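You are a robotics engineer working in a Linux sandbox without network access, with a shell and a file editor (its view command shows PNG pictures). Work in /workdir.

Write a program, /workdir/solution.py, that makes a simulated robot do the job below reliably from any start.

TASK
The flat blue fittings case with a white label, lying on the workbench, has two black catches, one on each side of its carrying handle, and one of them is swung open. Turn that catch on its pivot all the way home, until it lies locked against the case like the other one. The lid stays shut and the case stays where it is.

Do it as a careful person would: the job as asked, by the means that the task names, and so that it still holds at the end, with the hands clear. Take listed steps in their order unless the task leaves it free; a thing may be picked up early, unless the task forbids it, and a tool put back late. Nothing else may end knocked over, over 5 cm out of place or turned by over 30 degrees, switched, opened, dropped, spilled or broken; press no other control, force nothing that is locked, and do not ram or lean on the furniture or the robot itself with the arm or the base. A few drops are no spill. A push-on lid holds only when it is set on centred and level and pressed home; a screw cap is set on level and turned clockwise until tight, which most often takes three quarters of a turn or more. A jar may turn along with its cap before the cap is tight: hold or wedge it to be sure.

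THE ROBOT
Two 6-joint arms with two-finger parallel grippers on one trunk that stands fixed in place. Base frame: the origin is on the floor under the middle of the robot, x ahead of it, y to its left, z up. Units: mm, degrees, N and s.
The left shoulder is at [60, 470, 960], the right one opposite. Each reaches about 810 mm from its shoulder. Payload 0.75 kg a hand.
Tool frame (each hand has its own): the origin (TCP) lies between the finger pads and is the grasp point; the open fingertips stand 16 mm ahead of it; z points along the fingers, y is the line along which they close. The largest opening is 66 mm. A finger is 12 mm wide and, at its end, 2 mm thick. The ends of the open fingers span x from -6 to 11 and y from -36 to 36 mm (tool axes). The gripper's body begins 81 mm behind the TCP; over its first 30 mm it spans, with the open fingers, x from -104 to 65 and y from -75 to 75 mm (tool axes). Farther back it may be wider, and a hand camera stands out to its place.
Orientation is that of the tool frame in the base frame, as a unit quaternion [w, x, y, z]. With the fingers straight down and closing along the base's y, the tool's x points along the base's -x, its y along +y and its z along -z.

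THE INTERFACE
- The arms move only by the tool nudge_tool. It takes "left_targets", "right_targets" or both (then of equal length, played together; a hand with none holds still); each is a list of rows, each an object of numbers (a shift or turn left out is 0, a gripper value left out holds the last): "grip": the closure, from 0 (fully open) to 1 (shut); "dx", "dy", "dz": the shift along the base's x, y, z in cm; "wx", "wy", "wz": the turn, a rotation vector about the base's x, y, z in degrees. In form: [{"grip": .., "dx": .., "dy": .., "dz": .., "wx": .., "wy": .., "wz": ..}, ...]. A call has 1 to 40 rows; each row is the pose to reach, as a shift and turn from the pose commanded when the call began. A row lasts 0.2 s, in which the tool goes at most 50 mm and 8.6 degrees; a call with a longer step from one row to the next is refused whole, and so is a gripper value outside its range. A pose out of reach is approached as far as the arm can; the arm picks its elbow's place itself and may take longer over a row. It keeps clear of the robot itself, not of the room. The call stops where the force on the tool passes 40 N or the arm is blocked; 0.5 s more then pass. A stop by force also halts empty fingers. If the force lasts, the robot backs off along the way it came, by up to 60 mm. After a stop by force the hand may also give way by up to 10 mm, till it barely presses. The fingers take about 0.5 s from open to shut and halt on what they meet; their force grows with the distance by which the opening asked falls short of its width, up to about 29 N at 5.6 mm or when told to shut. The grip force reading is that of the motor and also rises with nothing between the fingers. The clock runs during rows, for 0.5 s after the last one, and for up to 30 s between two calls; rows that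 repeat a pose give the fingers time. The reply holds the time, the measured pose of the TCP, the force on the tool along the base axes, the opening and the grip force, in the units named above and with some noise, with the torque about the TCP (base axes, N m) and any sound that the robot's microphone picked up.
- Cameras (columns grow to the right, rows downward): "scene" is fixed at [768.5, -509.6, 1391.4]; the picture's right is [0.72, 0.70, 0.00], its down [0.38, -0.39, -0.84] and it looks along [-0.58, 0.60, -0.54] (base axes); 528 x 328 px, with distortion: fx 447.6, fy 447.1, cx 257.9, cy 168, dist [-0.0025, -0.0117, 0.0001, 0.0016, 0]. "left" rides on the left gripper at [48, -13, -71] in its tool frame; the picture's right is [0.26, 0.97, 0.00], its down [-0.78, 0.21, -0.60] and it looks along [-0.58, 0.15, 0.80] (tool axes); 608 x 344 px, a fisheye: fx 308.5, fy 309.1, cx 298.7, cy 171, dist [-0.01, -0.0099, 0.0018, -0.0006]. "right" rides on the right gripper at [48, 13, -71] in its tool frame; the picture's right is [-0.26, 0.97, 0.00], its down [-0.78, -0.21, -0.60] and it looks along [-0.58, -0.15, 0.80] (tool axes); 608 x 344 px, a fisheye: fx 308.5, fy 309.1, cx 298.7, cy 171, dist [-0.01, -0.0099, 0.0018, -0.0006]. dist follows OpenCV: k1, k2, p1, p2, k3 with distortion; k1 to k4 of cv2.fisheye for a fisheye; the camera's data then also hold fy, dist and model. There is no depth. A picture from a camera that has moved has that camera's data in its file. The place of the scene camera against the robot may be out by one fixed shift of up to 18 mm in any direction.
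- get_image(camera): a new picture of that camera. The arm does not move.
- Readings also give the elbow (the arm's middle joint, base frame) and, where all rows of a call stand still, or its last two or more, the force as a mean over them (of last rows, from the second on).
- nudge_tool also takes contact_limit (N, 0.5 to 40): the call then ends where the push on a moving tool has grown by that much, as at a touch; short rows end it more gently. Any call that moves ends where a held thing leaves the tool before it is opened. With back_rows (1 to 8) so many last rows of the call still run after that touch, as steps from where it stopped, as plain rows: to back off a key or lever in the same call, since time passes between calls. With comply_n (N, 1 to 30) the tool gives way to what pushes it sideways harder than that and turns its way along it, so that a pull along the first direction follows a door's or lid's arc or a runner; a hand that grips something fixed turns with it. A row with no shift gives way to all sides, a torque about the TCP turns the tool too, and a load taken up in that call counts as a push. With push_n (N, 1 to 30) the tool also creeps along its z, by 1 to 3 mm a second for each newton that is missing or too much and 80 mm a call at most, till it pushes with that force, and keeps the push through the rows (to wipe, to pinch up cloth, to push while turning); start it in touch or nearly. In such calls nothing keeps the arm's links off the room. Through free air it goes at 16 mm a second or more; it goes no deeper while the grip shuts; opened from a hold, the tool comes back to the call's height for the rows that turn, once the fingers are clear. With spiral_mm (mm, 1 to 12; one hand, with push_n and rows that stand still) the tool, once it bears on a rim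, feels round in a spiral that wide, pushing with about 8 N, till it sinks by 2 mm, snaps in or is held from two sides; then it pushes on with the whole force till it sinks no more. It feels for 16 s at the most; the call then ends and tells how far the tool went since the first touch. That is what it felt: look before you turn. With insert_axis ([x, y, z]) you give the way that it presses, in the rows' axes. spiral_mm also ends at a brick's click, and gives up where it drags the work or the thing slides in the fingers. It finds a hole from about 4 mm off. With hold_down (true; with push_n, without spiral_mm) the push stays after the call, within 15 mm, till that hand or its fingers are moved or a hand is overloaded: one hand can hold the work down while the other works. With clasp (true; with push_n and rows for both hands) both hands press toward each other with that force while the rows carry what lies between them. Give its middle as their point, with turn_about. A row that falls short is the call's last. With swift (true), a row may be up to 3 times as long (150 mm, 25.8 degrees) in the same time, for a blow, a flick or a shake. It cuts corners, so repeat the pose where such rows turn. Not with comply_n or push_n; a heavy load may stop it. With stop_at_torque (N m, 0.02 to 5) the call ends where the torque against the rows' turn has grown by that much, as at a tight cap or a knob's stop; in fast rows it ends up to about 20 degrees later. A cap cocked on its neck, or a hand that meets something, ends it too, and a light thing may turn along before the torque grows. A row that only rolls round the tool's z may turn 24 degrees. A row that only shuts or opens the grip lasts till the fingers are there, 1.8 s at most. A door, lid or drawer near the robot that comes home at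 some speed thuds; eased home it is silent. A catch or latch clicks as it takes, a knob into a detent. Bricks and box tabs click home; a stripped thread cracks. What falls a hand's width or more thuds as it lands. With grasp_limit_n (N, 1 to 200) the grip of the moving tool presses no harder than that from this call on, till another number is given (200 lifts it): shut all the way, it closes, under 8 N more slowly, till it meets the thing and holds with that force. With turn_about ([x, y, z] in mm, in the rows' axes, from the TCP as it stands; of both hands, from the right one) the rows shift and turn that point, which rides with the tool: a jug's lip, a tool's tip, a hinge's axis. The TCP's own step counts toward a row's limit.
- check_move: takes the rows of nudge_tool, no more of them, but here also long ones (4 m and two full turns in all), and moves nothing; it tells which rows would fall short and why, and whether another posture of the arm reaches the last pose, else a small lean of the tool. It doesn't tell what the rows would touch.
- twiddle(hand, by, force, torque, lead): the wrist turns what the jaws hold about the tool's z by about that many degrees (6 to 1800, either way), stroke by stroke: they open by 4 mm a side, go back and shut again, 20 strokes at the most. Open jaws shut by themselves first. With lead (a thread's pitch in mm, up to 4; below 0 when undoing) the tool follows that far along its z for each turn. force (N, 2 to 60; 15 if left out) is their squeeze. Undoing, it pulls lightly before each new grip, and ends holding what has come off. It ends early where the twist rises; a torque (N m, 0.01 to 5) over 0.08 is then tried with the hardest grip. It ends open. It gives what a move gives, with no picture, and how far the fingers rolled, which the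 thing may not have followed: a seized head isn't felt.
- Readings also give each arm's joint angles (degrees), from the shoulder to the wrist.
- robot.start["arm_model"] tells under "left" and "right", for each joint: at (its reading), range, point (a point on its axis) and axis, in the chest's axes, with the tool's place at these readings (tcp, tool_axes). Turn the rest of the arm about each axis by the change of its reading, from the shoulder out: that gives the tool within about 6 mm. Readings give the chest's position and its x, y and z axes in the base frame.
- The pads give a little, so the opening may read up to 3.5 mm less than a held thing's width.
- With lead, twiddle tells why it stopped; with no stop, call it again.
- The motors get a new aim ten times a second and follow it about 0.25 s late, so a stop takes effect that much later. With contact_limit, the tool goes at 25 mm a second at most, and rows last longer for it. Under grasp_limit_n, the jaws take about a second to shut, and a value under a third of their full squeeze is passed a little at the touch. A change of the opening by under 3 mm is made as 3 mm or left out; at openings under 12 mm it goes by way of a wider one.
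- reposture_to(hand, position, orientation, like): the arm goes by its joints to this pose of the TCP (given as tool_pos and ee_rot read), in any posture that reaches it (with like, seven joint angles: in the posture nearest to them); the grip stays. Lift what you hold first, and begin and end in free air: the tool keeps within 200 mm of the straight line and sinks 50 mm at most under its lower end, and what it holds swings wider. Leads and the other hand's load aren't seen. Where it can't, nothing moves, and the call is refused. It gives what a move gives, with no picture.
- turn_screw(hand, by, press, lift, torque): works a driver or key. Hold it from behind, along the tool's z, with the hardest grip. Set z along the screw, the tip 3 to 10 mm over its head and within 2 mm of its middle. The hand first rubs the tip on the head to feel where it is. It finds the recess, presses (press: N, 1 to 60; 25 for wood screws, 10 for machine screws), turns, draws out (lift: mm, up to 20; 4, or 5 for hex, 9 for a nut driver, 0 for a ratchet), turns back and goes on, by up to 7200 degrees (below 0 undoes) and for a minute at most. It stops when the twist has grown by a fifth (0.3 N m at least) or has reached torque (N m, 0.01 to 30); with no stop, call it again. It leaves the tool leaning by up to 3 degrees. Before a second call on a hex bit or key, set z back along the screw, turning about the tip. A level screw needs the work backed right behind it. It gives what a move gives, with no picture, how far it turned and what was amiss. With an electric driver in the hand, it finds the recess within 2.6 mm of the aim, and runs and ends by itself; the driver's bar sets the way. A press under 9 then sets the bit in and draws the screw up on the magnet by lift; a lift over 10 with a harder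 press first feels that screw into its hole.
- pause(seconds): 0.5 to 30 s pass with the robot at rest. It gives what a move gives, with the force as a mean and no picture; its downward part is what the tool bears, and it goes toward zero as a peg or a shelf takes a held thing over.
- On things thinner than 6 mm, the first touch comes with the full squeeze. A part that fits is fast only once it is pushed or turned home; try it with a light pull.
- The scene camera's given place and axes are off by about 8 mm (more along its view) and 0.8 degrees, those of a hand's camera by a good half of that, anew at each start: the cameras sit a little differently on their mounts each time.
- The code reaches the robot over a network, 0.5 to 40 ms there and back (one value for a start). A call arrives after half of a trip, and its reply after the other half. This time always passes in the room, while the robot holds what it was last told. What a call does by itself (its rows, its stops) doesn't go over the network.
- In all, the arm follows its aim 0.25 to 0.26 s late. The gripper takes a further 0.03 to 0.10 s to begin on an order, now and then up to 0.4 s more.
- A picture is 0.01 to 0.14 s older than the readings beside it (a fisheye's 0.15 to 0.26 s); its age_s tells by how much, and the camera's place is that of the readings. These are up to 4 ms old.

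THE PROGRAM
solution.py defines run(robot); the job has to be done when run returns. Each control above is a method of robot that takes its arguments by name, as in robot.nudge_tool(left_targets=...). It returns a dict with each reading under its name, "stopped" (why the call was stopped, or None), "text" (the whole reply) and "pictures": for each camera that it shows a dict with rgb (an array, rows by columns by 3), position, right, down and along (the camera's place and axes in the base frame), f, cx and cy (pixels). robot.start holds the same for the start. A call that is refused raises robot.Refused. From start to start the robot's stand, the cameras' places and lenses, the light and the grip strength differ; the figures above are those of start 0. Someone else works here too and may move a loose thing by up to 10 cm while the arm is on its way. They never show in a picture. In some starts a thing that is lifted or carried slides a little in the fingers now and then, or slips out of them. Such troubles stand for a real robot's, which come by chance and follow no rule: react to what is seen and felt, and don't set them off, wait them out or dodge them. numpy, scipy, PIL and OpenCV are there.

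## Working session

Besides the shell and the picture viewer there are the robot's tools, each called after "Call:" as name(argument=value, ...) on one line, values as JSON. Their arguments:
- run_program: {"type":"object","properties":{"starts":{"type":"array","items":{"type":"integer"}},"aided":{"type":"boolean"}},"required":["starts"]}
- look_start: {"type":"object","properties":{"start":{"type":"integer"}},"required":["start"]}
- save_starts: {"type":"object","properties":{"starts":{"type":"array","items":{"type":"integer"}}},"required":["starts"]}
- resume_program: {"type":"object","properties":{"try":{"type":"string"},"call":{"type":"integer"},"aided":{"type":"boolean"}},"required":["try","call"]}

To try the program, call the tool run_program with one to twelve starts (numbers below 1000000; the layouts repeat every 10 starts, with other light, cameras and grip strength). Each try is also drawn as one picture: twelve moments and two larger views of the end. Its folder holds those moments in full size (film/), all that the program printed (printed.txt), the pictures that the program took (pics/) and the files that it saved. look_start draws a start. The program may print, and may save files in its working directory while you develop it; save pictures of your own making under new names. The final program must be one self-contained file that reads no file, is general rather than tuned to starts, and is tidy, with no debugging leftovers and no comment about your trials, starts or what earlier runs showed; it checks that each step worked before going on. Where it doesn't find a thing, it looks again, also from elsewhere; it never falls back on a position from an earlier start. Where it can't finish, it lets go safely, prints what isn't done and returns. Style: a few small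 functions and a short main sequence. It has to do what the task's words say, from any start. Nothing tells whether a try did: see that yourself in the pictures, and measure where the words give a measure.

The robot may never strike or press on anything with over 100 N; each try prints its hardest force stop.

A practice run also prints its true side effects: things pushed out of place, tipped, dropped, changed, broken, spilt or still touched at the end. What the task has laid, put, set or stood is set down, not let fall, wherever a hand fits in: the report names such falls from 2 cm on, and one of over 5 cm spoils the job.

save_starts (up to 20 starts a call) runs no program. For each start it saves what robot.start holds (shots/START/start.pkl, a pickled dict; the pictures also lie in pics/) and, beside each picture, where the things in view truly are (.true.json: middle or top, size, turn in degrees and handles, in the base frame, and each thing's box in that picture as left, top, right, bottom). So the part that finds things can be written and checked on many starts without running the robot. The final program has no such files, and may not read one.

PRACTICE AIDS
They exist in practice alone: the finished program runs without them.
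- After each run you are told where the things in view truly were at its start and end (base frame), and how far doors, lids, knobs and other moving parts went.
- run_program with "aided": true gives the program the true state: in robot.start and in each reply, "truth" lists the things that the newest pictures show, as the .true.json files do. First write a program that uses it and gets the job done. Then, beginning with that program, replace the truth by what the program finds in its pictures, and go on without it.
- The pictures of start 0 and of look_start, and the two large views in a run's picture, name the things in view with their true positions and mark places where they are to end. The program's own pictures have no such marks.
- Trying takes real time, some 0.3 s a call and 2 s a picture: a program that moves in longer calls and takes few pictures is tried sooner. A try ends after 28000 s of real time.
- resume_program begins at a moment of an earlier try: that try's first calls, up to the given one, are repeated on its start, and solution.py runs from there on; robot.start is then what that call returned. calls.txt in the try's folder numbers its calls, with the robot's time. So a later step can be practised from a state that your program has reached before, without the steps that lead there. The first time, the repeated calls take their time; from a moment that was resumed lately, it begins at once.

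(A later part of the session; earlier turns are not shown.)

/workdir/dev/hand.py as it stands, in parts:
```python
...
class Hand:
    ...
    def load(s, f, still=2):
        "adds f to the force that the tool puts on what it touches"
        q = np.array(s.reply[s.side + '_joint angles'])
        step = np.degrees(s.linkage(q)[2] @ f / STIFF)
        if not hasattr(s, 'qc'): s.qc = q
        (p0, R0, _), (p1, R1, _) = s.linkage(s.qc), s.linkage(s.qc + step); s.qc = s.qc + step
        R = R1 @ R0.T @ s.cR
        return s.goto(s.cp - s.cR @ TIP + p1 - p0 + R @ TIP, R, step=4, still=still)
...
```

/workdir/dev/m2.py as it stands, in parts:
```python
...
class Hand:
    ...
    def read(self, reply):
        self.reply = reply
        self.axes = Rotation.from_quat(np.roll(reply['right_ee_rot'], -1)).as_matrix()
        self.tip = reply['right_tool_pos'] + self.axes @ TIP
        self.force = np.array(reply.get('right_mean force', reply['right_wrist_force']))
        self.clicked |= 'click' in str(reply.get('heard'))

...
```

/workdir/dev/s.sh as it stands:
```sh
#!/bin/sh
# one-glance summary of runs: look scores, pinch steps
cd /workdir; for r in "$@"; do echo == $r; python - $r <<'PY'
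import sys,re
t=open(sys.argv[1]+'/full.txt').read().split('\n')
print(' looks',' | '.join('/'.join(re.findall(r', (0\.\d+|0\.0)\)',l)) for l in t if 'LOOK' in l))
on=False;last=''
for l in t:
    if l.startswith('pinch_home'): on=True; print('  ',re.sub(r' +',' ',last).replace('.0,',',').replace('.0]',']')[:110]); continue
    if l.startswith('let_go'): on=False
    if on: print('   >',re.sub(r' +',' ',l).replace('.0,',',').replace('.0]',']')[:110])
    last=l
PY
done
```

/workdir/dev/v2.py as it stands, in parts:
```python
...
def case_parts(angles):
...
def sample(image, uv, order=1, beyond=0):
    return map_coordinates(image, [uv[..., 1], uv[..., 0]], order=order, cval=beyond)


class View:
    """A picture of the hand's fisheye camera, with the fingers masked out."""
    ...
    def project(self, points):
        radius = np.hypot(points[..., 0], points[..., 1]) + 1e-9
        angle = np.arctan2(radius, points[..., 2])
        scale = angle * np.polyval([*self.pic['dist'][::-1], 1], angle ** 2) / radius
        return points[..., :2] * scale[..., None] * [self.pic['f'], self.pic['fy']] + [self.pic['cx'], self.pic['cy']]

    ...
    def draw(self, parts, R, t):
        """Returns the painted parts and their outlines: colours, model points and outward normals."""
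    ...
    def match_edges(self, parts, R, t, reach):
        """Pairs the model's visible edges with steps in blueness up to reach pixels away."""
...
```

Call:
run_program(starts=[0,4,11,12,13,15,16,17,18,19,21,24], aided=true)

```text
start 0: the program ran to its end; ended at 48 s after 40 calls; force stops 0; side effects: none; picture: runs/025_start0/film.png
truly, at the start (base frame, mm): copper fittings case left catch middle [521.0, -100.0, 890.0], turned to 70.0 degrees (shut 0.0, open 70.0); copper fittings case right catch middle [538.0, -300.0, 913.0], turned to 0.0 degrees (shut 0.0, open 70.0); copper fittings case lid middle [658.0, -200.0, 923.0], turned to -0.0 degrees (shut 0.0, open 110.0); fittings case middle [638.0, -200.0, 887.0], turned -90.0 degrees; second clamp jaw middle [641.0, -437.0, 871.0], turned to -0.0 degrees (shut 0.0, open 36.0); spring clamp middle [649.0, -466.0, 870.0], turned 2.0 degrees; aluminium foot block middle [600.0, 130.0, 870.0], turned -87.0 degrees; third clamp jaw middle [653.0, -529.0, 871.0], turned to -0.0 degrees (shut 0.0, open 36.0); spring clamp middle [657.0, -559.0, 870.0], turned -6.0 degrees; aluminium foot block middle [600.0, 250.0, 870.0], turned -89.0 degrees
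truly, at the end (base frame, mm): copper fittings case left catch middle [539.0, -99.0, 913.0], turned to 0.0 degrees (shut 0.0, open 70.0); copper fittings case lid middle [660.0, -200.0, 923.0], turned to -0.0 degrees (shut 0.0, open 110.0); fittings case middle [639.0, -200.0, 887.0], turned -90.0 degrees; aluminium foot block middle [600.0, 130.0, 870.0], turned -87.0 degrees; spring clamp middle [823.0, -70.0, 870.0], turned -85.0 degrees; spring clamp middle [649.0, -466.0, 870.0], turned 2.0 degrees; first clamp jaw middle [852.0, -60.0, 871.0], turned to -0.0 degrees (shut 0.0, open 36.0); aluminium foot block middle [600.0, 250.0, 870.0], turned -89.0 degrees
truly, parts that move: copper fittings case left catch turns from 0 (shut) to 70 (open) degrees: 70 at the start, -0 to 70 on the way, 0 at the end; copper fittings case right catch turns from 0 (shut) to 70 (open) degrees: 0 at the start, 0 to 0 on the way, 0 at the end; copper fittings case lid turns from 0 (shut) to 110 (open) degrees: -0 at the start, -0 to -0 on the way, -0 at the end; second clamp jaw turns from 0 (shut) to 36 (open) degrees: -0 at the start, -0 to -0 on the way, -0 at the end; third clamp jaw turns from 0 (shut) to 36 (open) degrees: -0 at the start, -0 to -0 on the way, -0 at the end; first clamp jaw turns from 0 (shut) to 36 (open) degrees: -0 at the start, -0 to -0 on the way, -0 at the end; second top drawer slides from 0 (shut) to 315 (open) mm: 0 at the start, 0 to 0 on the way, 0 at the end; vacuum pump switch turns from 0 (shut) to 44 (open) degrees: -0 at the start, -0 to -0 on the way, -0 at the end
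The catch is locked.

start 4: the program ran to its end; ended at 46 s after 37 calls; force stops 0; side effects: none; picture: runs/025_start4/film.png
truly, at the start (base frame, mm): copper fittings case left catch middle [571.0, -50.0, 890.0], turned to 70.0 degrees (shut 0.0, open 70.0); copper fittings case right catch middle [588.0, -250.0, 913.0], turned to 0.0 degrees (shut 0.0, open 70.0); copper fittings case lid middle [708.0, -150.0, 923.0], turned to -0.0 degrees (shut 0.0, open 110.0); fittings case middle [687.0, -150.0, 887.0], turned -90.0 degrees; second clamp jaw middle [691.0, -387.0, 871.0], turned to -0.0 degrees (shut 0.0, open 36.0); aluminium foot block middle [650.0, 180.0, 870.0], turned -87.0 degrees; spring clamp middle [699.0, -416.0, 870.0], turned 2.0 degrees
truly, at the end (base frame, mm): copper fittings case left catch middle [588.0, -49.0, 913.0], turned to 0.0 degrees (shut 0.0, open 70.0); copper fittings case right catch middle [588.0, -249.0, 913.0], turned to 0.0 degrees (shut 0.0, open 70.0); copper fittings case lid middle [708.0, -149.0, 923.0], turned to -0.0 degrees (shut 0.0, open 110.0); fittings case middle [687.0, -149.0, 887.0], turned -90.0 degrees; aluminium foot block middle [650.0, 180.0, 870.0], turned -87.0 degrees; second clamp jaw middle [691.0, -387.0, 871.0], turned to -0.0 degrees (shut 0.0, open 36.0); spring clamp middle [873.0, -20.0, 870.0], turned -85.0 degrees; spring clamp middle [699.0, -416.0, 870.0], turned 2.0 degrees; first clamp jaw middle [902.0, -11.0, 871.0], turned to -0.0 degrees (shut 0.0, open 36.0); third clamp jaw middle [703.0, -480.0, 871.0], turned to -0.0 degrees (shut 0.0, open 36.0); aluminium foot block middle [650.0, 300.0, 870.0], turned -89.0 degrees
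truly, parts that move: copper fittings case left catch turns from 0 (shut) to 70 (open) degrees: 70 at the start, -0 to 70 on the way, 0 at the end; copper fittings case right catch turns from 0 (shut) to 70 (open) degrees: 0 at the start, 0 to 0 on the way, 0 at the end; copper fittings case lid turns from 0 (shut) to 110 (open) degrees: -0 at the start, -0 to -0 on the way, -0 at the end; second clamp jaw turns from 0 (shut) to 36 (open) degrees: -0 at the start, -0 to -0 on the way, -0 at the end; first clamp jaw turns from 0 (shut) to 36 (open) degrees: -0 at the start, -0 to -0 on the way, -0 at the end; second top drawer slides from 0 (shut) to 315 (open) mm: 0 at the start, 0 to 0 on the way, 0 at the end; third clamp jaw turns from 0 (shut) to 36 (open) degrees: -0 at the start, -0 to -0 on the way, -0 at the end; vacuum pump switch turns from 0 (shut) to 44 (open) degrees: -0 at the start, -0 to -0 on the way, -0 at the end
The catch is locked.

start 11: the program ran to its end; ended at 45 s after 37 calls; force stops 0; side effects: none; picture: runs/025_start11/film.png
truly, at the start (base frame, mm): copper fittings case left catch middle [571.0, -50.0, 890.0], turned to 70.0 degrees (shut 0.0, open 70.0); copper fittings case right catch middle [588.0, -250.0, 913.0], turned to 0.0 degrees (shut 0.0, open 70.0); copper fittings case lid middle [708.0, -150.0, 923.0], turned to -0.0 degrees (shut 0.0, open 110.0); aluminium foot block middle [650.0, 180.0, 870.0], turned -87.0 degrees; fittings case middle [688.0, -150.0, 887.0], turned -90.0 degrees
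truly, at the end (base frame, mm): copper fittings case left catch middle [588.0, -49.0, 913.0], turned to 0.0 degrees (shut 0.0, open 70.0); copper fittings case right catch middle [587.0, -249.0, 913.0], turned to 0.0 degrees (shut 0.0, open 70.0); copper fittings case lid middle [708.0, -149.0, 923.0], turned to -0.0 degrees (shut 0.0, open 110.0); fittings case middle [687.0, -149.0, 887.0], turned -90.0 degrees; aluminium foot block middle [650.0, 180.0, 870.0], turned -87.0 degrees; second clamp jaw middle [691.0, -387.0, 871.0], turned to -0.0 degrees (shut 0.0, open 36.0); spring clamp middle [873.0, -20.0, 870.0], turned -85.0 degrees; spring clamp middle [699.0, -416.0, 870.0], turned 2.0 degrees; first clamp jaw middle [902.0, -10.0, 871.0], turned to -0.0 degrees (shut 0.0, open 36.0); aluminium foot block middle [650.0, 300.0, 870.0], turned -89.0 degrees
truly, parts that move: copper fittings case left catch turns from 0 (shut) to 70 (open) degrees: 70 at the start, -0 to 70 on the way, 0 at the end; copper fittings case right catch turns from 0 (shut) to 70 (open) degrees: 0 at the start, 0 to 0 on the way, 0 at the end; copper fittings case lid turns from 0 (shut) to 110 (open) degrees: -0 at the start, -0 to -0 on the way, -0 at the end; second clamp jaw turns from 0 (shut) to 36 (open) degrees: -0 at the start, -0 to -0 on the way, -0 at the end; first clamp jaw turns from 0 (shut) to 36 (open) degrees: -0 at the start, -0 to -0 on the way, -0 at the end; second top drawer slides from 0 (shut) to 315 (open) mm: 0 at the start, 0 to 0 on the way, 0 at the end; third clamp jaw turns from 0 (shut) to 36 (open) degrees: -0 at the start, -0 to -0 on the way, -0 at the end; vacuum pump switch turns from 0 (shut) to 44 (open) degrees: -0 at the start, -0 to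 -0 on the way, -0 at the end
The catch is locked.

start 12: the program ran to its end; ended at 46 s after 38 calls; force stops 0; side effects: none; picture: runs/025_start12/film.png
truly, at the start (base frame, mm): copper fittings case left catch middle [521.0, -50.0, 890.0], turned to 70.0 degrees (shut 0.0, open 70.0); copper fittings case right catch middle [538.0, -250.0, 913.0], turned to 0.0 degrees (shut 0.0, open 70.0); copper fittings case lid middle [658.0, -150.0, 923.0], turned to -0.0 degrees (shut 0.0, open 110.0); fittings case middle [637.0, -150.0, 887.0], turned -90.0 degrees; second clamp jaw middle [641.0, -387.0, 871.0], turned to -0.0 degrees (shut 0.0, open 36.0); aluminium foot block middle [600.0, 180.0, 870.0], turned -87.0 degrees; spring clamp middle [649.0, -416.0, 870.0], turned 2.0 degrees; aluminium foot block middle [600.0, 300.0, 870.0], turned -89.0 degrees; third clamp jaw middle [653.0, -480.0, 871.0], turned to -0.0 degrees (shut 0.0, open 36.0)
truly, at the end (base frame, mm): copper fittings case left catch middle [536.0, -52.0, 913.0], turned to 0.0 degrees (shut 0.0, open 70.0); copper fittings case right catch middle [538.0, -252.0, 913.0], turned to 0.0 degrees (shut 0.0, open 70.0); copper fittings case lid middle [658.0, -152.0, 923.0], turned to -0.0 degrees (shut 0.0, open 110.0); fittings case middle [637.0, -152.0, 887.0], turned -90.0 degrees; aluminium foot block middle [600.0, 180.0, 870.0], turned -87.0 degrees; second clamp jaw middle [641.0, -387.0, 871.0], turned to -0.0 degrees (shut 0.0, open 36.0); spring clamp middle [649.0, -416.0, 870.0], turned 2.0 degrees; spring clamp middle [823.0, -20.0, 870.0], turned -85.0 degrees; first clamp jaw middle [852.0, -11.0, 871.0], turned to -0.0 degrees (shut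 0.0, open 36.0); aluminium foot block middle [600.0, 300.0, 870.0], turned -89.0 degrees
truly, parts that move: copper fittings case left catch turns from 0 (shut) to 70 (open) degrees: 70 at the start, -0 to 70 on the way, 0 at the end; copper fittings case right catch turns from 0 (shut) to 70 (open) degrees: 0 at the start, 0 to 0 on the way, 0 at the end; copper fittings case lid turns from 0 (shut) to 110 (open) degrees: -0 at the start, -0 to -0 on the way, -0 at the end; second clamp jaw turns from 0 (shut) to 36 (open) degrees: -0 at the start, -0 to -0 on the way, -0 at the end; third clamp jaw turns from 0 (shut) to 36 (open) degrees: -0 at the start, -0 to -0 on the way, -0 at the end; first clamp jaw turns from 0 (shut) to 36 (open) degrees: -0 at the start, -0 to -0 on the way, -0 at the end; second top drawer slides from 0 (shut) to 315 (open) mm: 0 at the start, 0 to 0 on the way, 0 at the end; vacuum pump switch turns from 0 (shut) to 44 (open) degrees: -0 at the start, -0 to -0 on the way, -0 at the end
The catch is locked.

start 13: the program ran to its end; ended at 88 s after 65 calls; force stops 0; side effects: none; picture: runs/025_start13/film.png
truly, at the start (base frame, mm): copper fittings case left catch middle [521.0, -100.0, 890.0], turned to 70.0 degrees (shut 0.0, open 70.0); copper fittings case right catch middle [538.0, -300.0, 913.0], turned to 0.0 degrees (shut 0.0, open 70.0); aluminium foot block middle [600.0, 130.0, 870.0], turned -87.0 degrees; copper fittings case lid middle [658.0, -200.0, 923.0], turned to -0.0 degrees (shut 0.0, open 110.0); aluminium foot block middle [600.0, 250.0, 870.0], turned -89.0 degrees; fittings case middle [638.0, -200.0, 887.0], turned -90.0 degrees
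truly, at the end (base frame, mm): copper fittings case left catch middle [537.0, -99.0, 912.0], turned to 5.3 degrees (shut 0.0, open 70.0); copper fittings case right catch middle [538.0, -299.0, 913.0], turned to 0.0 degrees (shut 0.0, open 70.0); copper fittings case lid middle [659.0, -200.0, 923.0], turned to -0.0 degrees (shut 0.0, open 110.0); fittings case middle [639.0, -199.0, 887.0], turned -90.0 degrees; second clamp jaw middle [641.0, -437.0, 871.0], turned to -0.0 degrees (shut 0.0, open 36.0); spring clamp middle [649.0, -466.0, 870.0], turned 2.0 degrees; aluminium foot block middle [600.0, 130.0, 870.0], turned -87.0 degrees; spring clamp middle [823.0, -70.0, 870.0], turned -85.0 degrees; aluminium foot block middle [600.0, 250.0, 870.0], turned -89.0 degrees; third clamp jaw middle [653.0, -529.0, 871.0], turned to -0.0 degrees (shut 0.0, open 36.0)
truly, parts that move: copper fittings case left catch turns from 0 (shut) to 70 (open) degrees: 70 at the start, 5.3 to 70 on the way, 5.3 at the end; copper fittings case right catch turns from 0 (shut) to 70 (open) degrees: 0 at the start, 0 to 0 on the way, 0 at the end; copper fittings case lid turns from 0 (shut) to 110 (open) degrees: -0 at the start, -0 to -0 on the way, -0 at the end; second clamp jaw turns from 0 (shut) to 36 (open) degrees: -0 at the start, -0 to -0 on the way, -0 at the end; first clamp jaw turns from 0 (shut) to 36 (open) degrees: -0 at the start, -0 to -0 on the way, -0 at the end; second top drawer slides from 0 (shut) to 315 (open) mm: 0 at the start, 0 to 0 on the way, 0 at the end; vacuum pump switch turns from 0 (shut) to 44 (open) degrees: -0 at the start, -0 to -0 on the way, -0 at the end; third clamp jaw turns from 0 (shut) to 36 (open) degrees: -0 at the start, -0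 to -0 on the way, -0 at the end
Setback: the case is not where it was expected
Setback: the case is not where it was expected
Setback: the case is not where it was expected
Setback: the case is not where it was expected
Setback: the case is not where it was expected
Setback: the case is not where it was expected
Not done: the catch is not locked.

start 15: the program ran to its end; ended at 47 s after 38 calls; force stops 0; side effects: none; picture: runs/025_start15/film.png
truly, at the start (base frame, mm): copper fittings case left catch middle [521.0, -50.0, 890.0], turned to 70.0 degrees (shut 0.0, open 70.0); copper fittings case right catch middle [538.0, -250.0, 913.0], turned to 0.0 degrees (shut 0.0, open 70.0); copper fittings case lid middle [658.0, -150.0, 923.0], turned to -0.0 degrees (shut 0.0, open 110.0); aluminium foot block middle [600.0, 180.0, 870.0], turned -87.0 degrees; fittings case middle [638.0, -150.0, 887.0], turned -90.0 degrees; aluminium foot block middle [600.0, 300.0, 870.0], turned -89.0 degrees; second clamp jaw middle [641.0, -387.0, 871.0], turned to -0.0 degrees (shut 0.0, open 36.0)
truly, at the end (base frame, mm): copper fittings case left catch middle [536.0, -51.0, 913.0], turned to 0.0 degrees (shut 0.0, open 70.0); copper fittings case right catch middle [537.0, -251.0, 913.0], turned to 0.0 degrees (shut 0.0, open 70.0); copper fittings case lid middle [657.0, -150.0, 923.0], turned to -0.0 degrees (shut 0.0, open 110.0); fittings case middle [636.0, -151.0, 887.0], turned -90.0 degrees; aluminium foot block middle [600.0, 180.0, 870.0], turned -87.0 degrees; second clamp jaw middle [641.0, -387.0, 871.0], turned to -0.0 degrees (shut 0.0, open 36.0); spring clamp middle [649.0, -416.0, 870.0], turned 2.0 degrees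; spring clamp middle [823.0, -20.0, 870.0], turned -85.0 degrees; first clamp jaw middle [852.0, -10.0, 871.0], turned to -0.0 degrees (shut 0.0, open 36.0); aluminium foot block middle [600.0, 300.0, 870.0], turned -89.0 degrees; third clamp jaw middle [653.0, -479.0, 871.0], turned to -0.0 degrees (shut 0.0, open 36.0)
truly, parts that move: copper fittings case left catch turns from 0 (shut) to 70 (open) degrees: 70 at the start, -0 to 70 on the way, 0 at the end; copper fittings case right catch turns from 0 (shut) to 70 (open) degrees: 0 at the start, 0 to 0 on the way, 0 at the end; copper fittings case lid turns from 0 (shut) to 110 (open) degrees: -0 at the start, -0 to -0 on the way, -0 at the end; second clamp jaw turns from 0 (shut) to 36 (open) degrees: -0 at the start, -0 to -0 on the way, -0 at the end; first clamp jaw turns from 0 (shut) to 36 (open) degrees: -0 at the start, -0 to -0 on the way, -0 at the end; second top drawer slides from 0 (shut) to 315 (open) mm: 0 at the start, 0 to 0 on the way, 0 at the end; vacuum pump switch turns from 0 (shut) to 44 (open) degrees: -0 at the start, -0 to -0 on the way, -0 at the end; third clamp jaw turns from 0 (shut) to 36 (open) degrees: -0 at the start, -0 to -0 on the way, -0 at the end
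The catch is locked.

start 16: the program ran to its end; ended at 48 s after 39 calls; force stops 0; side effects: none; picture: runs/025_start16/film.png
truly, at the start (base frame, mm): copper fittings case left catch middle [521.0, -100.0, 890.0], turned to 70.0 degrees (shut 0.0, open 70.0); copper fittings case right catch middle [538.0, -300.0, 913.0], turned to 0.0 degrees (shut 0.0, open 70.0); copper fittings case lid middle [658.0, -200.0, 923.0], turned to -0.0 degrees (shut 0.0, open 110.0); fittings case middle [638.0, -200.0, 887.0], turned -90.0 degrees; aluminium foot block middle [600.0, 130.0, 870.0], turned -87.0 degrees; second clamp jaw middle [641.0, -437.0, 871.0], turned to -0.0 degrees (shut 0.0, open 36.0); aluminium foot block middle [600.0, 250.0, 870.0], turned -89.0 degrees; spring clamp middle [649.0, -466.0, 870.0], turned 2.0 degrees
truly, at the end (base frame, mm): copper fittings case left catch middle [535.0, -102.0, 913.0], turned to 0.0 degrees (shut 0.0, open 70.0); copper fittings case right catch middle [537.0, -302.0, 913.0], turned to 0.0 degrees (shut 0.0, open 70.0); copper fittings case lid middle [656.0, -201.0, 923.0], turned to -0.0 degrees (shut 0.0, open 110.0); fittings case middle [636.0, -201.0, 887.0], turned -90.0 degrees; aluminium foot block middle [600.0, 130.0, 870.0], turned -87.0 degrees; second clamp jaw middle [641.0, -437.0, 871.0], turned to -0.0 degrees (shut 0.0, open 36.0); spring clamp middle [649.0, -466.0, 870.0], turned 2.0 degrees; spring clamp middle [823.0, -70.0, 870.0], turned -85.0 degrees; first clamp jaw middle [852.0, -60.0, 871.0], turned to -0.0 degrees (shut 0.0, open 36.0); aluminium foot block middle [600.0, 250.0, 870.0], turned -89.0 degrees
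truly, parts that move: copper fittings case left catch turns from 0 (shut) to 70 (open) degrees: 70 at the start, -0 to 70 on the way, 0 at the end; copper fittings case right catch turns from 0 (shut) to 70 (open) degrees: 0 at the start, 0 to 0 on the way, 0 at the end; copper fittings case lid turns from 0 (shut) to 110 (open) degrees: -0 at the start, -0 to -0 on the way, -0 at the end; second clamp jaw turns from 0 (shut) to 36 (open) degrees: -0 at the start, -0 to -0 on the way, -0 at the end; first clamp jaw turns from 0 (shut) to 36 (open) degrees: -0 at the start, -0 to -0 on the way, -0 at the end; second top drawer slides from 0 (shut) to 315 (open) mm: 0 at the start, 0 to 0 on the way, 0 at the end; vacuum pump switch turns from 0 (shut) to 44 (open) degrees: -0 at the start, -0 to -0 on the way, -0 at the end; third clamp jaw turns from 0 (shut) to 36 (open) degrees: -0 at the start, -0 to -0 on the way, -0 at the end
The catch is locked.

start 17: the program ran to its end; ended at 55 s after 43 calls; force stops 1, the hardest at 40 N; side effects: none; picture: runs/025_start17/film.png
truly, at the start (base frame, mm): copper fittings case left catch middle [571.0, -50.0, 890.0], turned to 70.0 degrees (shut 0.0, open 70.0); copper fittings case right catch middle [588.0, -250.0, 913.0], turned to 0.0 degrees (shut 0.0, open 70.0); copper fittings case lid middle [708.0, -150.0, 923.0], turned to -0.0 degrees (shut 0.0, open 110.0); aluminium foot block middle [650.0, 180.0, 870.0], turned -87.0 degrees; fittings case middle [687.0, -150.0, 887.0], turned -90.0 degrees
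truly, at the end (base frame, mm): copper fittings case left catch middle [588.0, -48.0, 913.0], turned to 0.0 degrees (shut 0.0, open 70.0); copper fittings case right catch middle [587.0, -248.0, 913.0], turned to 0.0 degrees (shut 0.0, open 70.0); copper fittings case lid middle [708.0, -148.0, 923.0], turned to -0.0 degrees (shut 0.0, open 110.0); fittings case middle [688.0, -148.0, 887.0], turned -90.0 degrees; aluminium foot block middle [650.0, 180.0, 870.0], turned -87.0 degrees; spring clamp middle [873.0, -20.0, 870.0], turned -85.0 degrees; first clamp jaw middle [902.0, -11.0, 871.0], turned to -0.0 degrees (shut 0.0, open 36.0)
truly, parts that move: copper fittings case left catch turns from 0 (shut) to 70 (open) degrees: 70 at the start, -0 to 70 on the way, 0 at the end; copper fittings case right catch turns from 0 (shut) to 70 (open) degrees: 0 at the start, 0 to 0 on the way, 0 at the end; copper fittings case lid turns from 0 (shut) to 110 (open) degrees: -0 at the start, -0 to -0 on the way, -0 at the end; second clamp jaw turns from 0 (shut) to 36 (open) degrees: -0 at the start, -0 to -0 on the way, -0 at the end; first clamp jaw turns from 0 (shut) to 36 (open) degrees: -0 at the start, -0 to -0 on the way, -0 at the end; second top drawer slides from 0 (shut) to 315 (open) mm: 0 at the start, 0 to 0 on the way, 0 at the end; vacuum pump switch turns from 0 (shut) to 44 (open) degrees: -0 at the start, -0 to -0 on the way, -0 at the end; drill chuck turns from 0 (shut) to 360 (open) degrees: 0 at the start, 0 to 0 on the way, 0 at the end
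 35.0 [-1.  86.  72.7] rtz [11  0  3] w 33.2 2.8 tq -0.09 roll 2.2 | -0.0 ([688.0, -148.0], -90.0) stopped in row 1 (right hand): 
Setback: the arm was stopped
The catch is locked.

start 18: the program ran to its end; ended at 45 s after 38 calls; force stops 0; side effects: none; picture: runs/025_start18/film.png
truly, at the start (base frame, mm): copper fittings case left catch middle [521.0, -50.0, 890.0], turned to 70.0 degrees (shut 0.0, open 70.0); copper fittings case right catch middle [538.0, -250.0, 913.0], turned to 0.0 degrees (shut 0.0, open 70.0); aluminium foot block middle [600.0, 180.0, 870.0], turned -87.0 degrees; copper fittings case lid middle [658.0, -150.0, 923.0], turned to -0.0 degrees (shut 0.0, open 110.0); aluminium foot block middle [600.0, 300.0, 870.0], turned -89.0 degrees; fittings case middle [638.0, -150.0, 887.0], turned -90.0 degrees
truly, at the end (base frame, mm): copper fittings case left catch middle [545.0, -50.0, 913.0], turned to 0.0 degrees (shut 0.0, open 70.0); copper fittings case lid middle [664.0, -152.0, 923.0], turned to -0.0 degrees (shut 0.0, open 110.0); fittings case middle [643.0, -152.0, 887.0], turned -91.0 degrees; aluminium foot block middle [600.0, 180.0, 870.0], turned -87.0 degrees; spring clamp middle [823.0, -20.0, 870.0], turned -85.0 degrees; first clamp jaw middle [852.0, -10.0, 871.0], turned to -0.0 degrees (shut 0.0, open 36.0); aluminium foot block middle [600.0, 300.0, 870.0], turned -89.0 degrees
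truly, parts that move: copper fittings case left catch turns from 0 (shut) to 70 (open) degrees: 70 at the start, -0 to 70 on the way, 0 at the end; copper fittings case right catch turns from 0 (shut) to 70 (open) degrees: 0 at the start, 0 to 0 on the way, 0 at the end; copper fittings case lid turns from 0 (shut) to 110 (open) degrees: -0 at the start, -0 to -0 on the way, -0 at the end; second clamp jaw turns from 0 (shut) to 36 (open) degrees: -0 at the start, -0 to -0 on the way, -0 at the end; third clamp jaw turns from 0 (shut) to 36 (open) degrees: -0 at the start, -0 to -0 on the way, -0 at the end; first clamp jaw turns from 0 (shut) to 36 (open) degrees: -0 at the start, -0 to -0 on the way, -0 at the end; second top drawer slides from 0 (shut) to 315 (open) mm: 0 at the start, 0 to 0 on the way, 0 at the end; vacuum pump switch turns from 0 (shut) to 44 (open) degrees: -0 at the start, -0 to -0 on the way, -0 at the end
The catch is locked.

start 19: the program ran to its end; ended at 47 s after 39 calls; force stops 0; side effects: none; picture: runs/025_start19/film.png
truly, at the start (base frame, mm): copper fittings case left catch middle [521.0, -100.0, 890.0], turned to 70.0 degrees (shut 0.0, open 70.0); copper fittings case right catch middle [538.0, -300.0, 913.0], turned to 0.0 degrees (shut 0.0, open 70.0); copper fittings case lid middle [658.0, -200.0, 923.0], turned to -0.0 degrees (shut 0.0, open 110.0); aluminium foot block middle [600.0, 130.0, 870.0], turned -87.0 degrees; fittings case middle [638.0, -200.0, 887.0], turned -90.0 degrees; second clamp jaw middle [641.0, -437.0, 871.0], turned to -0.0 degrees (shut 0.0, open 36.0); aluminium foot block middle [600.0, 250.0, 870.0], turned -89.0 degrees; spring clamp middle [649.0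, -466.0, 870.0], turned 2.0 degrees
truly, at the end (base frame, mm): copper fittings case left catch middle [537.0, -100.0, 913.0], turned to 0.0 degrees (shut 0.0, open 70.0); copper fittings case right catch middle [538.0, -300.0, 913.0], turned to 0.0 degrees (shut 0.0, open 70.0); copper fittings case lid middle [658.0, -200.0, 923.0], turned to -0.0 degrees (shut 0.0, open 110.0); fittings case middle [637.0, -200.0, 887.0], turned -90.0 degrees; aluminium foot block middle [600.0, 130.0, 870.0], turned -87.0 degrees; spring clamp middle [823.0, -70.0, 870.0], turned -85.0 degrees; first clamp jaw middle [852.0, -60.0, 871.0], turned to -0.0 degrees (shut 0.0, open 36.0); aluminium foot block middle [600.0, 250.0, 870.0], turned -89.0 degrees
truly, parts that move: copper fittings case left catch turns from 0 (shut) to 70 (open) degrees: 70 at the start, -0 to 70 on the way, 0 at the end; copper fittings case right catch turns from 0 (shut) to 70 (open) degrees: 0 at the start, 0 to 0 on the way, 0 at the end; copper fittings case lid turns from 0 (shut) to 110 (open) degrees: -0 at the start, -0 to -0 on the way, -0 at the end; second clamp jaw turns from 0 (shut) to 36 (open) degrees: -0 at the start, -0 to -0 on the way, -0 at the end; first clamp jaw turns from 0 (shut) to 36 (open) degrees: -0 at the start, -0 to -0 on the way, -0 at the end; second top drawer slides from 0 (shut) to 315 (open) mm: 0 at the start, 0 to 0 on the way, 0 at the end; third clamp jaw turns from 0 (shut) to 36 (open) degrees: -0 at the start, -0 to -0 on the way, -0 at the end; vacuum pump switch turns from 0 (shut) to 44 (open) degrees: -0 at the start, -0 to -0 on the way, -0 at the end
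The catch is locked.

start 21: the program ran to its end; ended at 48 s after 39 calls; force stops 0; side effects: none; picture: runs/025_start21/film.png
truly, at the start (base frame, mm): copper fittings case left catch middle [571.0, -50.0, 890.0], turned to 70.0 degrees (shut 0.0, open 70.0); copper fittings case right catch middle [588.0, -250.0, 913.0], turned to 0.0 degrees (shut 0.0, open 70.0); aluminium foot block middle [650.0, 180.0, 870.0], turned -87.0 degrees
truly, at the end (base frame, mm): copper fittings case left catch middle [588.0, -51.0, 913.0], turned to 0.0 degrees (shut 0.0, open 70.0); copper fittings case right catch middle [588.0, -251.0, 913.0], turned to 0.0 degrees (shut 0.0, open 70.0); copper fittings case lid middle [708.0, -151.0, 923.0], turned to -0.0 degrees (shut 0.0, open 110.0); fittings case middle [688.0, -151.0, 887.0], turned -90.0 degrees; aluminium foot block middle [650.0, 180.0, 870.0], turned -87.0 degrees; spring clamp middle [873.0, -20.0, 870.0], turned -85.0 degrees; first clamp jaw middle [902.0, -11.0, 871.0], turned to -0.0 degrees (shut 0.0, open 36.0)
truly, parts that move: copper fittings case left catch turns from 0 (shut) to 70 (open) degrees: 70 at the start, -0 to 70 on the way, 0 at the end; copper fittings case right catch turns from 0 (shut) to 70 (open) degrees: 0 at the start, 0 to 0 on the way, 0 at the end; copper fittings case lid turns from 0 (shut) to 110 (open) degrees: -0 at the start, -0 to -0 on the way, -0 at the end; second clamp jaw turns from 0 (shut) to 36 (open) degrees: -0 at the start, -0 to -0 on the way, -0 at the end; first clamp jaw turns from 0 (shut) to 36 (open) degrees: -0 at the start, -0 to -0 on the way, -0 at the end; second top drawer slides from 0 (shut) to 315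 (open) mm: 0 at the start, 0 to 0 on the way, 0 at the end; vacuum pump switch turns from 0 (shut) to 44 (open) degrees: -0 at the start, -0 to -0 on the way, -0 at the end; third clamp jaw turns from 0 (shut) to 36 (open) degrees: -0 at the start, -0 to -0 on the way, -0 at the end
The catch is locked.

start 24: the program ran to its end; ended at 48 s after 38 calls; force stops 0; side effects: none; picture: runs/025_start24/film.png
truly, at the start (base frame, mm): copper fittings case left catch middle [571.0, -50.0, 890.0], turned to 70.0 degrees (shut 0.0, open 70.0); copper fittings case right catch middle [588.0, -250.0, 913.0], turned to 0.0 degrees (shut 0.0, open 70.0); aluminium foot block middle [650.0, 180.0, 870.0], turned -87.0 degrees
truly, at the end (base frame, mm): copper fittings case left catch middle [587.0, -51.0, 913.0], turned to 0.0 degrees (shut 0.0, open 70.0); copper fittings case right catch middle [587.0, -251.0, 913.0], turned to 0.0 degrees (shut 0.0, open 70.0); copper fittings case lid middle [708.0, -151.0, 923.0], turned to -0.0 degrees (shut 0.0, open 110.0); fittings case middle [687.0, -151.0, 887.0], turned -90.0 degrees; aluminium foot block middle [650.0, 180.0, 870.0], turned -87.0 degrees; second clamp jaw middle [691.0, -387.0, 871.0], turned to -0.0 degrees (shut 0.0, open 36.0); spring clamp middle [699.0, -416.0, 870.0], turned 2.0 degrees; spring clamp middle [873.0, -20.0, 870.0], turned -85.0 degrees; first clamp jaw middle [902.0, -11.0, 871.0], turned to -0.0 degrees (shut 0.0, open 36.0); third clamp jaw middle [703.0, -480.0, 871.0], turned to -0.0 degrees (shut 0.0, open 36.0); aluminium foot block middle [650.0, 300.0, 870.0], turned -89.0 degrees
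truly, parts that move: copper fittings case left catch turns from 0 (shut) to 70 (open) degrees: 70 at the start, -0 to 70 on the way, 0 at the end; copper fittings case right catch turns from 0 (shut) to 70 (open) degrees: 0 at the start, 0 to 0 on the way, 0 at the end; copper fittings case lid turns from 0 (shut) to 110 (open) degrees: -0 at the start, -0 to -0 on the way, -0 at the end; second clamp jaw turns from 0 (shut) to 36 (open) degrees: -0 at the start, -0 to -0 on the way, -0 at the end; first clamp jaw turns from 0 (shut) to 36 (open) degrees: -0 at the start, -0 to -0 on the way, -0 at the end; second top drawer slides from 0 (shut) to 315 (open) mm: 0 at the start, 0 to 0 on the way, 0 at the end; third clamp jaw turns from 0 (shut) to 36 (open) degrees: -0 at the start, -0 to -0 on the way, -0 at the end; vacuum pump switch turns from 0 (shut) to 44 (open) degrees: -0 at the start, -0 to -0 on the way, -0 at the end
The catch is locked.
```

```bash
cd /workdir; dev/s.sh runs/025* | sed 's/rtz//; s/ roll [-0-9.]*//; s/ ([^)]*)//'
```

```text
== runs/025_start0
 looks 0.85 | 0.8/0.71/0.6 | 0.91/0.8/0.72 | 0.88 | 0.73/0.8/0.44/0.52 | 0.77/0.68 | 0.79/0.68/0.59/0.53 | 0.58/0.75
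    33.7 [-2.6 89.3 71.5]  [14 -1 25] w 48.9 3.5 tq -0.44 | 5.5 
   >  34.4 [-1.9 87.6 72.6]  [ 6 -4 27] w 34.6 22.6 tq -0.77 | 3.6 
   >  35.1 [-0.9 87.4 73.6]  [13 -3 27] w 32.5 15.6 tq -0.90 | -0.0 click
   >  36.4 [-6.3 90.3 71.7]  [-9 2 21] w 49.1 1.6 tq -0.36 | 0.0 
== runs/025_start11
 looks 0.85 | 0.76/0.67/0.28 | 0.84/0.71/0.65 | 0.89 | 0.64/0.77/0.58/0.51 | 0.73/0.64 | 0.76/0.66/0.58/0.52 | 0.6/0.72
    30.7 [-2.1 89.3 70.4]  [-2 0 19] w 49.3 3.7 tq -0.24 | 5.5 
   >  32.0 [-0.5 87.1 71.6]  [ 8 -3 26] w 34.6 21.4 tq -0.70 | -0.0 click
   >  32.7 [-4.2 89.9 70.5]  [-11 2 20] w 48.3 1.9 tq -0.30 | 0.0 
== runs/025_start12
 looks 0.83 | 0.79/0.69/0.57 | 0.85/0.7/0.66 | 0.9 | 0.66/0.74/0.57/0.49 | 0.78/0.65 | 0.76/0.67/0.58/0.53 | 0.55/0.81
    31.8 [-2.9 92. 69.2]  [ 0 1 20] w 49.0 3.5 tq -0.40 | 5.4 
   >  33.1 [-2.1 90.5 71. ]  [12 -2 28] w 32.2 18.6 tq -0.88 | -0.0 click
   >  34.3 [-6.4 93. 69.5]  [ 0 2 25] w 48.4 1.0 tq -0.36 | 0.0 
== runs/025_start13
 looks 0.85 | 0.81/0.72/0.61 | 0.91/0.8/0.72 | 0.87 | 0.49/0.54/0.39/0.38 | 0.18 | 0.86 | 0.74/0.76/0.77 | 0.57/0.54/0.4/0.39 | 0.91 | 0.77/0.77/0.81 | 0.55/0.54/0.39/0.39 | 0.88 | 0.73/0.74/0.75 | 0.55/0.53/0.4/0.38 | 0.86 | 0.76/0.76/0.81 | 0.57/0.55/0.4/0.39
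== runs/025_start15
 looks 0.84 | 0.79/0.7/0.58 | 0.82/0.67/0.63 | 0.81 | 0.68/0.83/0.61/0.55 | 0.73/0.71 | 0.75/0.67/0.58/0.52 | 0.52/0.79
    32.8 [-2.8 89.5 70.1]  [-2 0 22] w 48.9 4.5 tq -0.34 | 5.5 
   >  34.0 [-1.3 87.3 71.4]  [ 3 -2 28] w 34.3 24.0 tq -0.74 | -0.0 click
   >  35.3 [-5.7 89.9 70.1]  [-8 2 25] w 48.9 1.9 tq -0.42 | 0.0 
== runs/025_start16
 looks 0.89 | 0.84/0.73/0.61 | 0.83/0.68/0.64 | 0.87 | 0.73/0.79/0.61/0.52 | 0.86/0.67 | 0.86/0.75/0.59/0.59 | 0.61/0.81
    33.4 [-4.1 89.4 70.3]  [ 1 1 24] w 49.1 4.7 tq -0.50 | 5.5 
   >  34.2 [-2.4 87.7 71.2]  [15 -4 33] w 35.5 27.4 tq -0.89 | 3.4 
   >  34.9 [-2.2 87.4 72. ]  [10 -3 31] w 33.1 19.4 tq -0.98 | -0.0 click
   >  36.1 [-7.4 90.1 70.1]  [-7 2 28] w 48.8 1.9 tq -0.39 | 0.0 
== runs/025_start17
 looks 0.91 | 0.82/0.72/0.3 | 0.85/0.72/0.67 | 0.86 | 0.69/0.76/0.64/0.57 | 0.74/0.68 | 0.93 | 0.7/0.7/0.77 | 0.76/0.69/0.66/0.57 | 0.56/0.78
    33.9 [-3.7 88.3 70.7]  [-4 1 24] w 49.6 5.6 tq -0.71 | 5.4 
   >  35.0 [-1. 86. 72.7]  [11 0 3] w 33.2 2.8 tq -0.09 | -0.0 stopped in row 1 (r
== runs/025_start18
 looks 0.86 | 0.75/0.67/0.59 | 0.89/0.79/0.71 | 0.87 | 0.68/0.79/0.58/0.54 | 0.76/0.6 | 0.72/0.66/0.57/0.51 | 0.54/0.67
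    31.4 [-1.6 89.1 74.2]  [ 2 -1 22] w 49.5 3.9 tq -0.27 | 5.5 
   >  32.6 [-1.4 88.3 76.3]  [ 2 -2 26] w 32.7 18.2 tq -0.60 | -0.0 click
   >  33.3 [-5.3 91. 74.8]  [ 3 1 26] w 48.0 2.1 tq -0.13 | 0.0 
== runs/025_start19
 looks 0.92 | 0.85/0.74/0.64 | 0.88/0.75/0.71 | 0.88 | 0.68/0.82/0.6/0.54 | 0.83/0.65 | 0.86/0.69/0.61/0.54 | 0.68/0.82
    32.5 [-3.2 89.3 71.1]  [ 7 0 23] w 49.2 3.4 tq -0.43 | 5.5 
   >  33.7 [-1.5 86.7 72.5]  [-2 -2 23] w 32.7 17.8 tq -0.77 | -0.0 click
   >  35.0 [-5.8 89.8 71.4]  [-11 3 20] w 48.2 1.7 tq -0.33 | 0.0 
== runs/025_start21
 looks 0.96 | 0.82/0.72/0.6 | 0.85/0.69/0.65 | 0.85 | 0.65/0.82/0.58/0.5 | 0.84/0.67 | 0.84/0.66/0.59/0.52 | 0.58/0.81
    33.8 [-2.8 88.6 70.3]  [-7 0 21] w 49.2 4.9 tq -0.55 | 5.5 
   >  35.0 [-1.7 87. 71.7]  [18 -3 35] w 33.0 19.8 tq -0.94 | -0.0 click
   >  35.8 [-6.1 90.3 70.5]  [-19 2 24] w 48.6 1.6 tq -0.31 | 0.0 
== runs/025_start24
 looks 0.95 | 0.87/0.75/0.64 | 0.86/0.72/0.67 | 0.86 | 0.69/0.81/0.58/0.51 | 0.82/0.66 | 0.81/0.71/0.6/0.54 | 0.63/0.84
    33.3 [-5.2 88.8 70.1]  [-17 2 20] w 48.8 4.4 tq -0.42 | 5.4 
   >  34.5 [-2.2 85.9 71.4]  [ 8 -2 33] w 32.3 18.9 tq -0.70 | -0.0 click
   >  35.7 [-6.6 89.5 70. ]  [-6 1 30] w 48.5 1.0 tq -0.24 | 0.0 
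== runs/025_start4
 looks 0.9 | 0.74/0.64/0.55 | 0.87/0.74/0.67 | 0.88 | 0.7/0.76/0.59/0.52 | 0.73/0.58 | 0.76/0.66/0.59/0.57 | 0.61/0.78
    32.1 [-2.6 89.5 70.7]  [ 2 0 22] w 48.8 4.3 tq -0.43 | 5.5 
   >  32.9 [-0.6 86.7 72.1]  [-10 -1 21] w 33.7 18.0 tq -0.71 | -0.0 click
   >  34.1 [-4.5 90.1 71. ]  [-8 1 22] w 47.9 1.0 tq -0.23 | 0.0 
```

```bash
cd /workdir; cat > dev/ov.py <<'EOF'
import sys,pickle
exec(open('dev/v2.py').read()); exec(open('dev/m2.py').read())
out=[]
for run,i in zip(sys.argv[1::2],sys.argv[2::2]):
    l=pickle.load(open(run+'/log.pkl','rb'))[int(i)]; v=View(l['pic'],l['mount_axes'],l['mount'],l['grip']); s,R,t=l['best']
    parts=case_parts({1:l['true'] if l['true'] is not None else 5.5,-1:0}); im=l['pic']['rgb'][...,::-1].copy()
    labels,(colour,rim,normal)=v.draw(parts,R,t); uv=v.project(rim@R.T+t)
    inside, outside = sample(labels, uv - 1.8 * normal, 0, 9), sample(labels, uv + 2.2 * normal, 0, 9)
    vis=(inside == colour) & (outside < colour) & (sample(v.hidden, uv, 0, 1) == 0)
    for p in uv[vis]: cv2.circle(im,tuple(np.round(p).astype(int).tolist()),1,(0,0,255),-1)
    r2,uv2,n2,tot=v.match_edges(parts,R,t,3); gap=((v.project(r2@R.T+t)-uv2)*n2).sum(1)
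    for p in uv2[abs(gap)<1.2]: cv2.circle(im,tuple(np.round(p).astype(int).tolist()),1,(0,255,0),-1)
    bl=cv2.cvtColor(np.clip(v.blue*2+100,0,255).astype(np.uint8),cv2.COLOR_GRAY2BGR)
    print(run,i,round(s,2),tot,l['mount'].round(1)); out.append(np.hstack([im[::-1,::-1],bl[::-1,::-1]]))
cv2.imwrite('dev/a.png',np.vstack(out))
EOF
python dev/ov.py runs/025_start13 4 runs/025_start18 5 runs/025_start16 4; grep LOOK runs/025_start13/full.txt | sed -n 4,9p | cut -c1-200
```

```text
runs/025_start13 4 0.54 264 [ 51.3  14.2 -72.4]
runs/025_start18 5 0.76 270 [ 44.8   6.1 -64.7]
runs/025_start16 4 0.79 302 [ 42.7   9.3 -71.8]
  LOOK [([70, 0], 0.87)] tip [-64.7  94.9  32.4] diff [ 0.9 -1.7  0.3] true 70.0
  LOOK [([0, 0], 0.49), ([5.5, 0], 0.54), ([35, 0], 0.39), ([70, 0], 0.38)] tip [-53.3  42.9  96.5] diff [0. 0. 0.] true 5.3
  LOOK [([], 0.18)] tip [-217.2   50.1  242.1] diff [0. 0. 0.] true 5.3
  LOOK [([], 0.86)] tip [-213.1  -20.3  236.5] diff [-1.3  3.7  2.4] true 5.3
  LOOK [([70, 0], 0.74), ([35, 0], 0.76), ([5.5, 0], 0.77)] tip [-122.    80.2   36.3] diff [-24.6  -7.1 -18.2] true 5.3
  LOOK [([0, 0], 0.57), ([5.5, 0], 0.54), ([35, 0], 0.4), ([70, 0], 0.39)] tip [-52.5  42.6  96.6] diff [0. 0. 0.] true 5.3
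```

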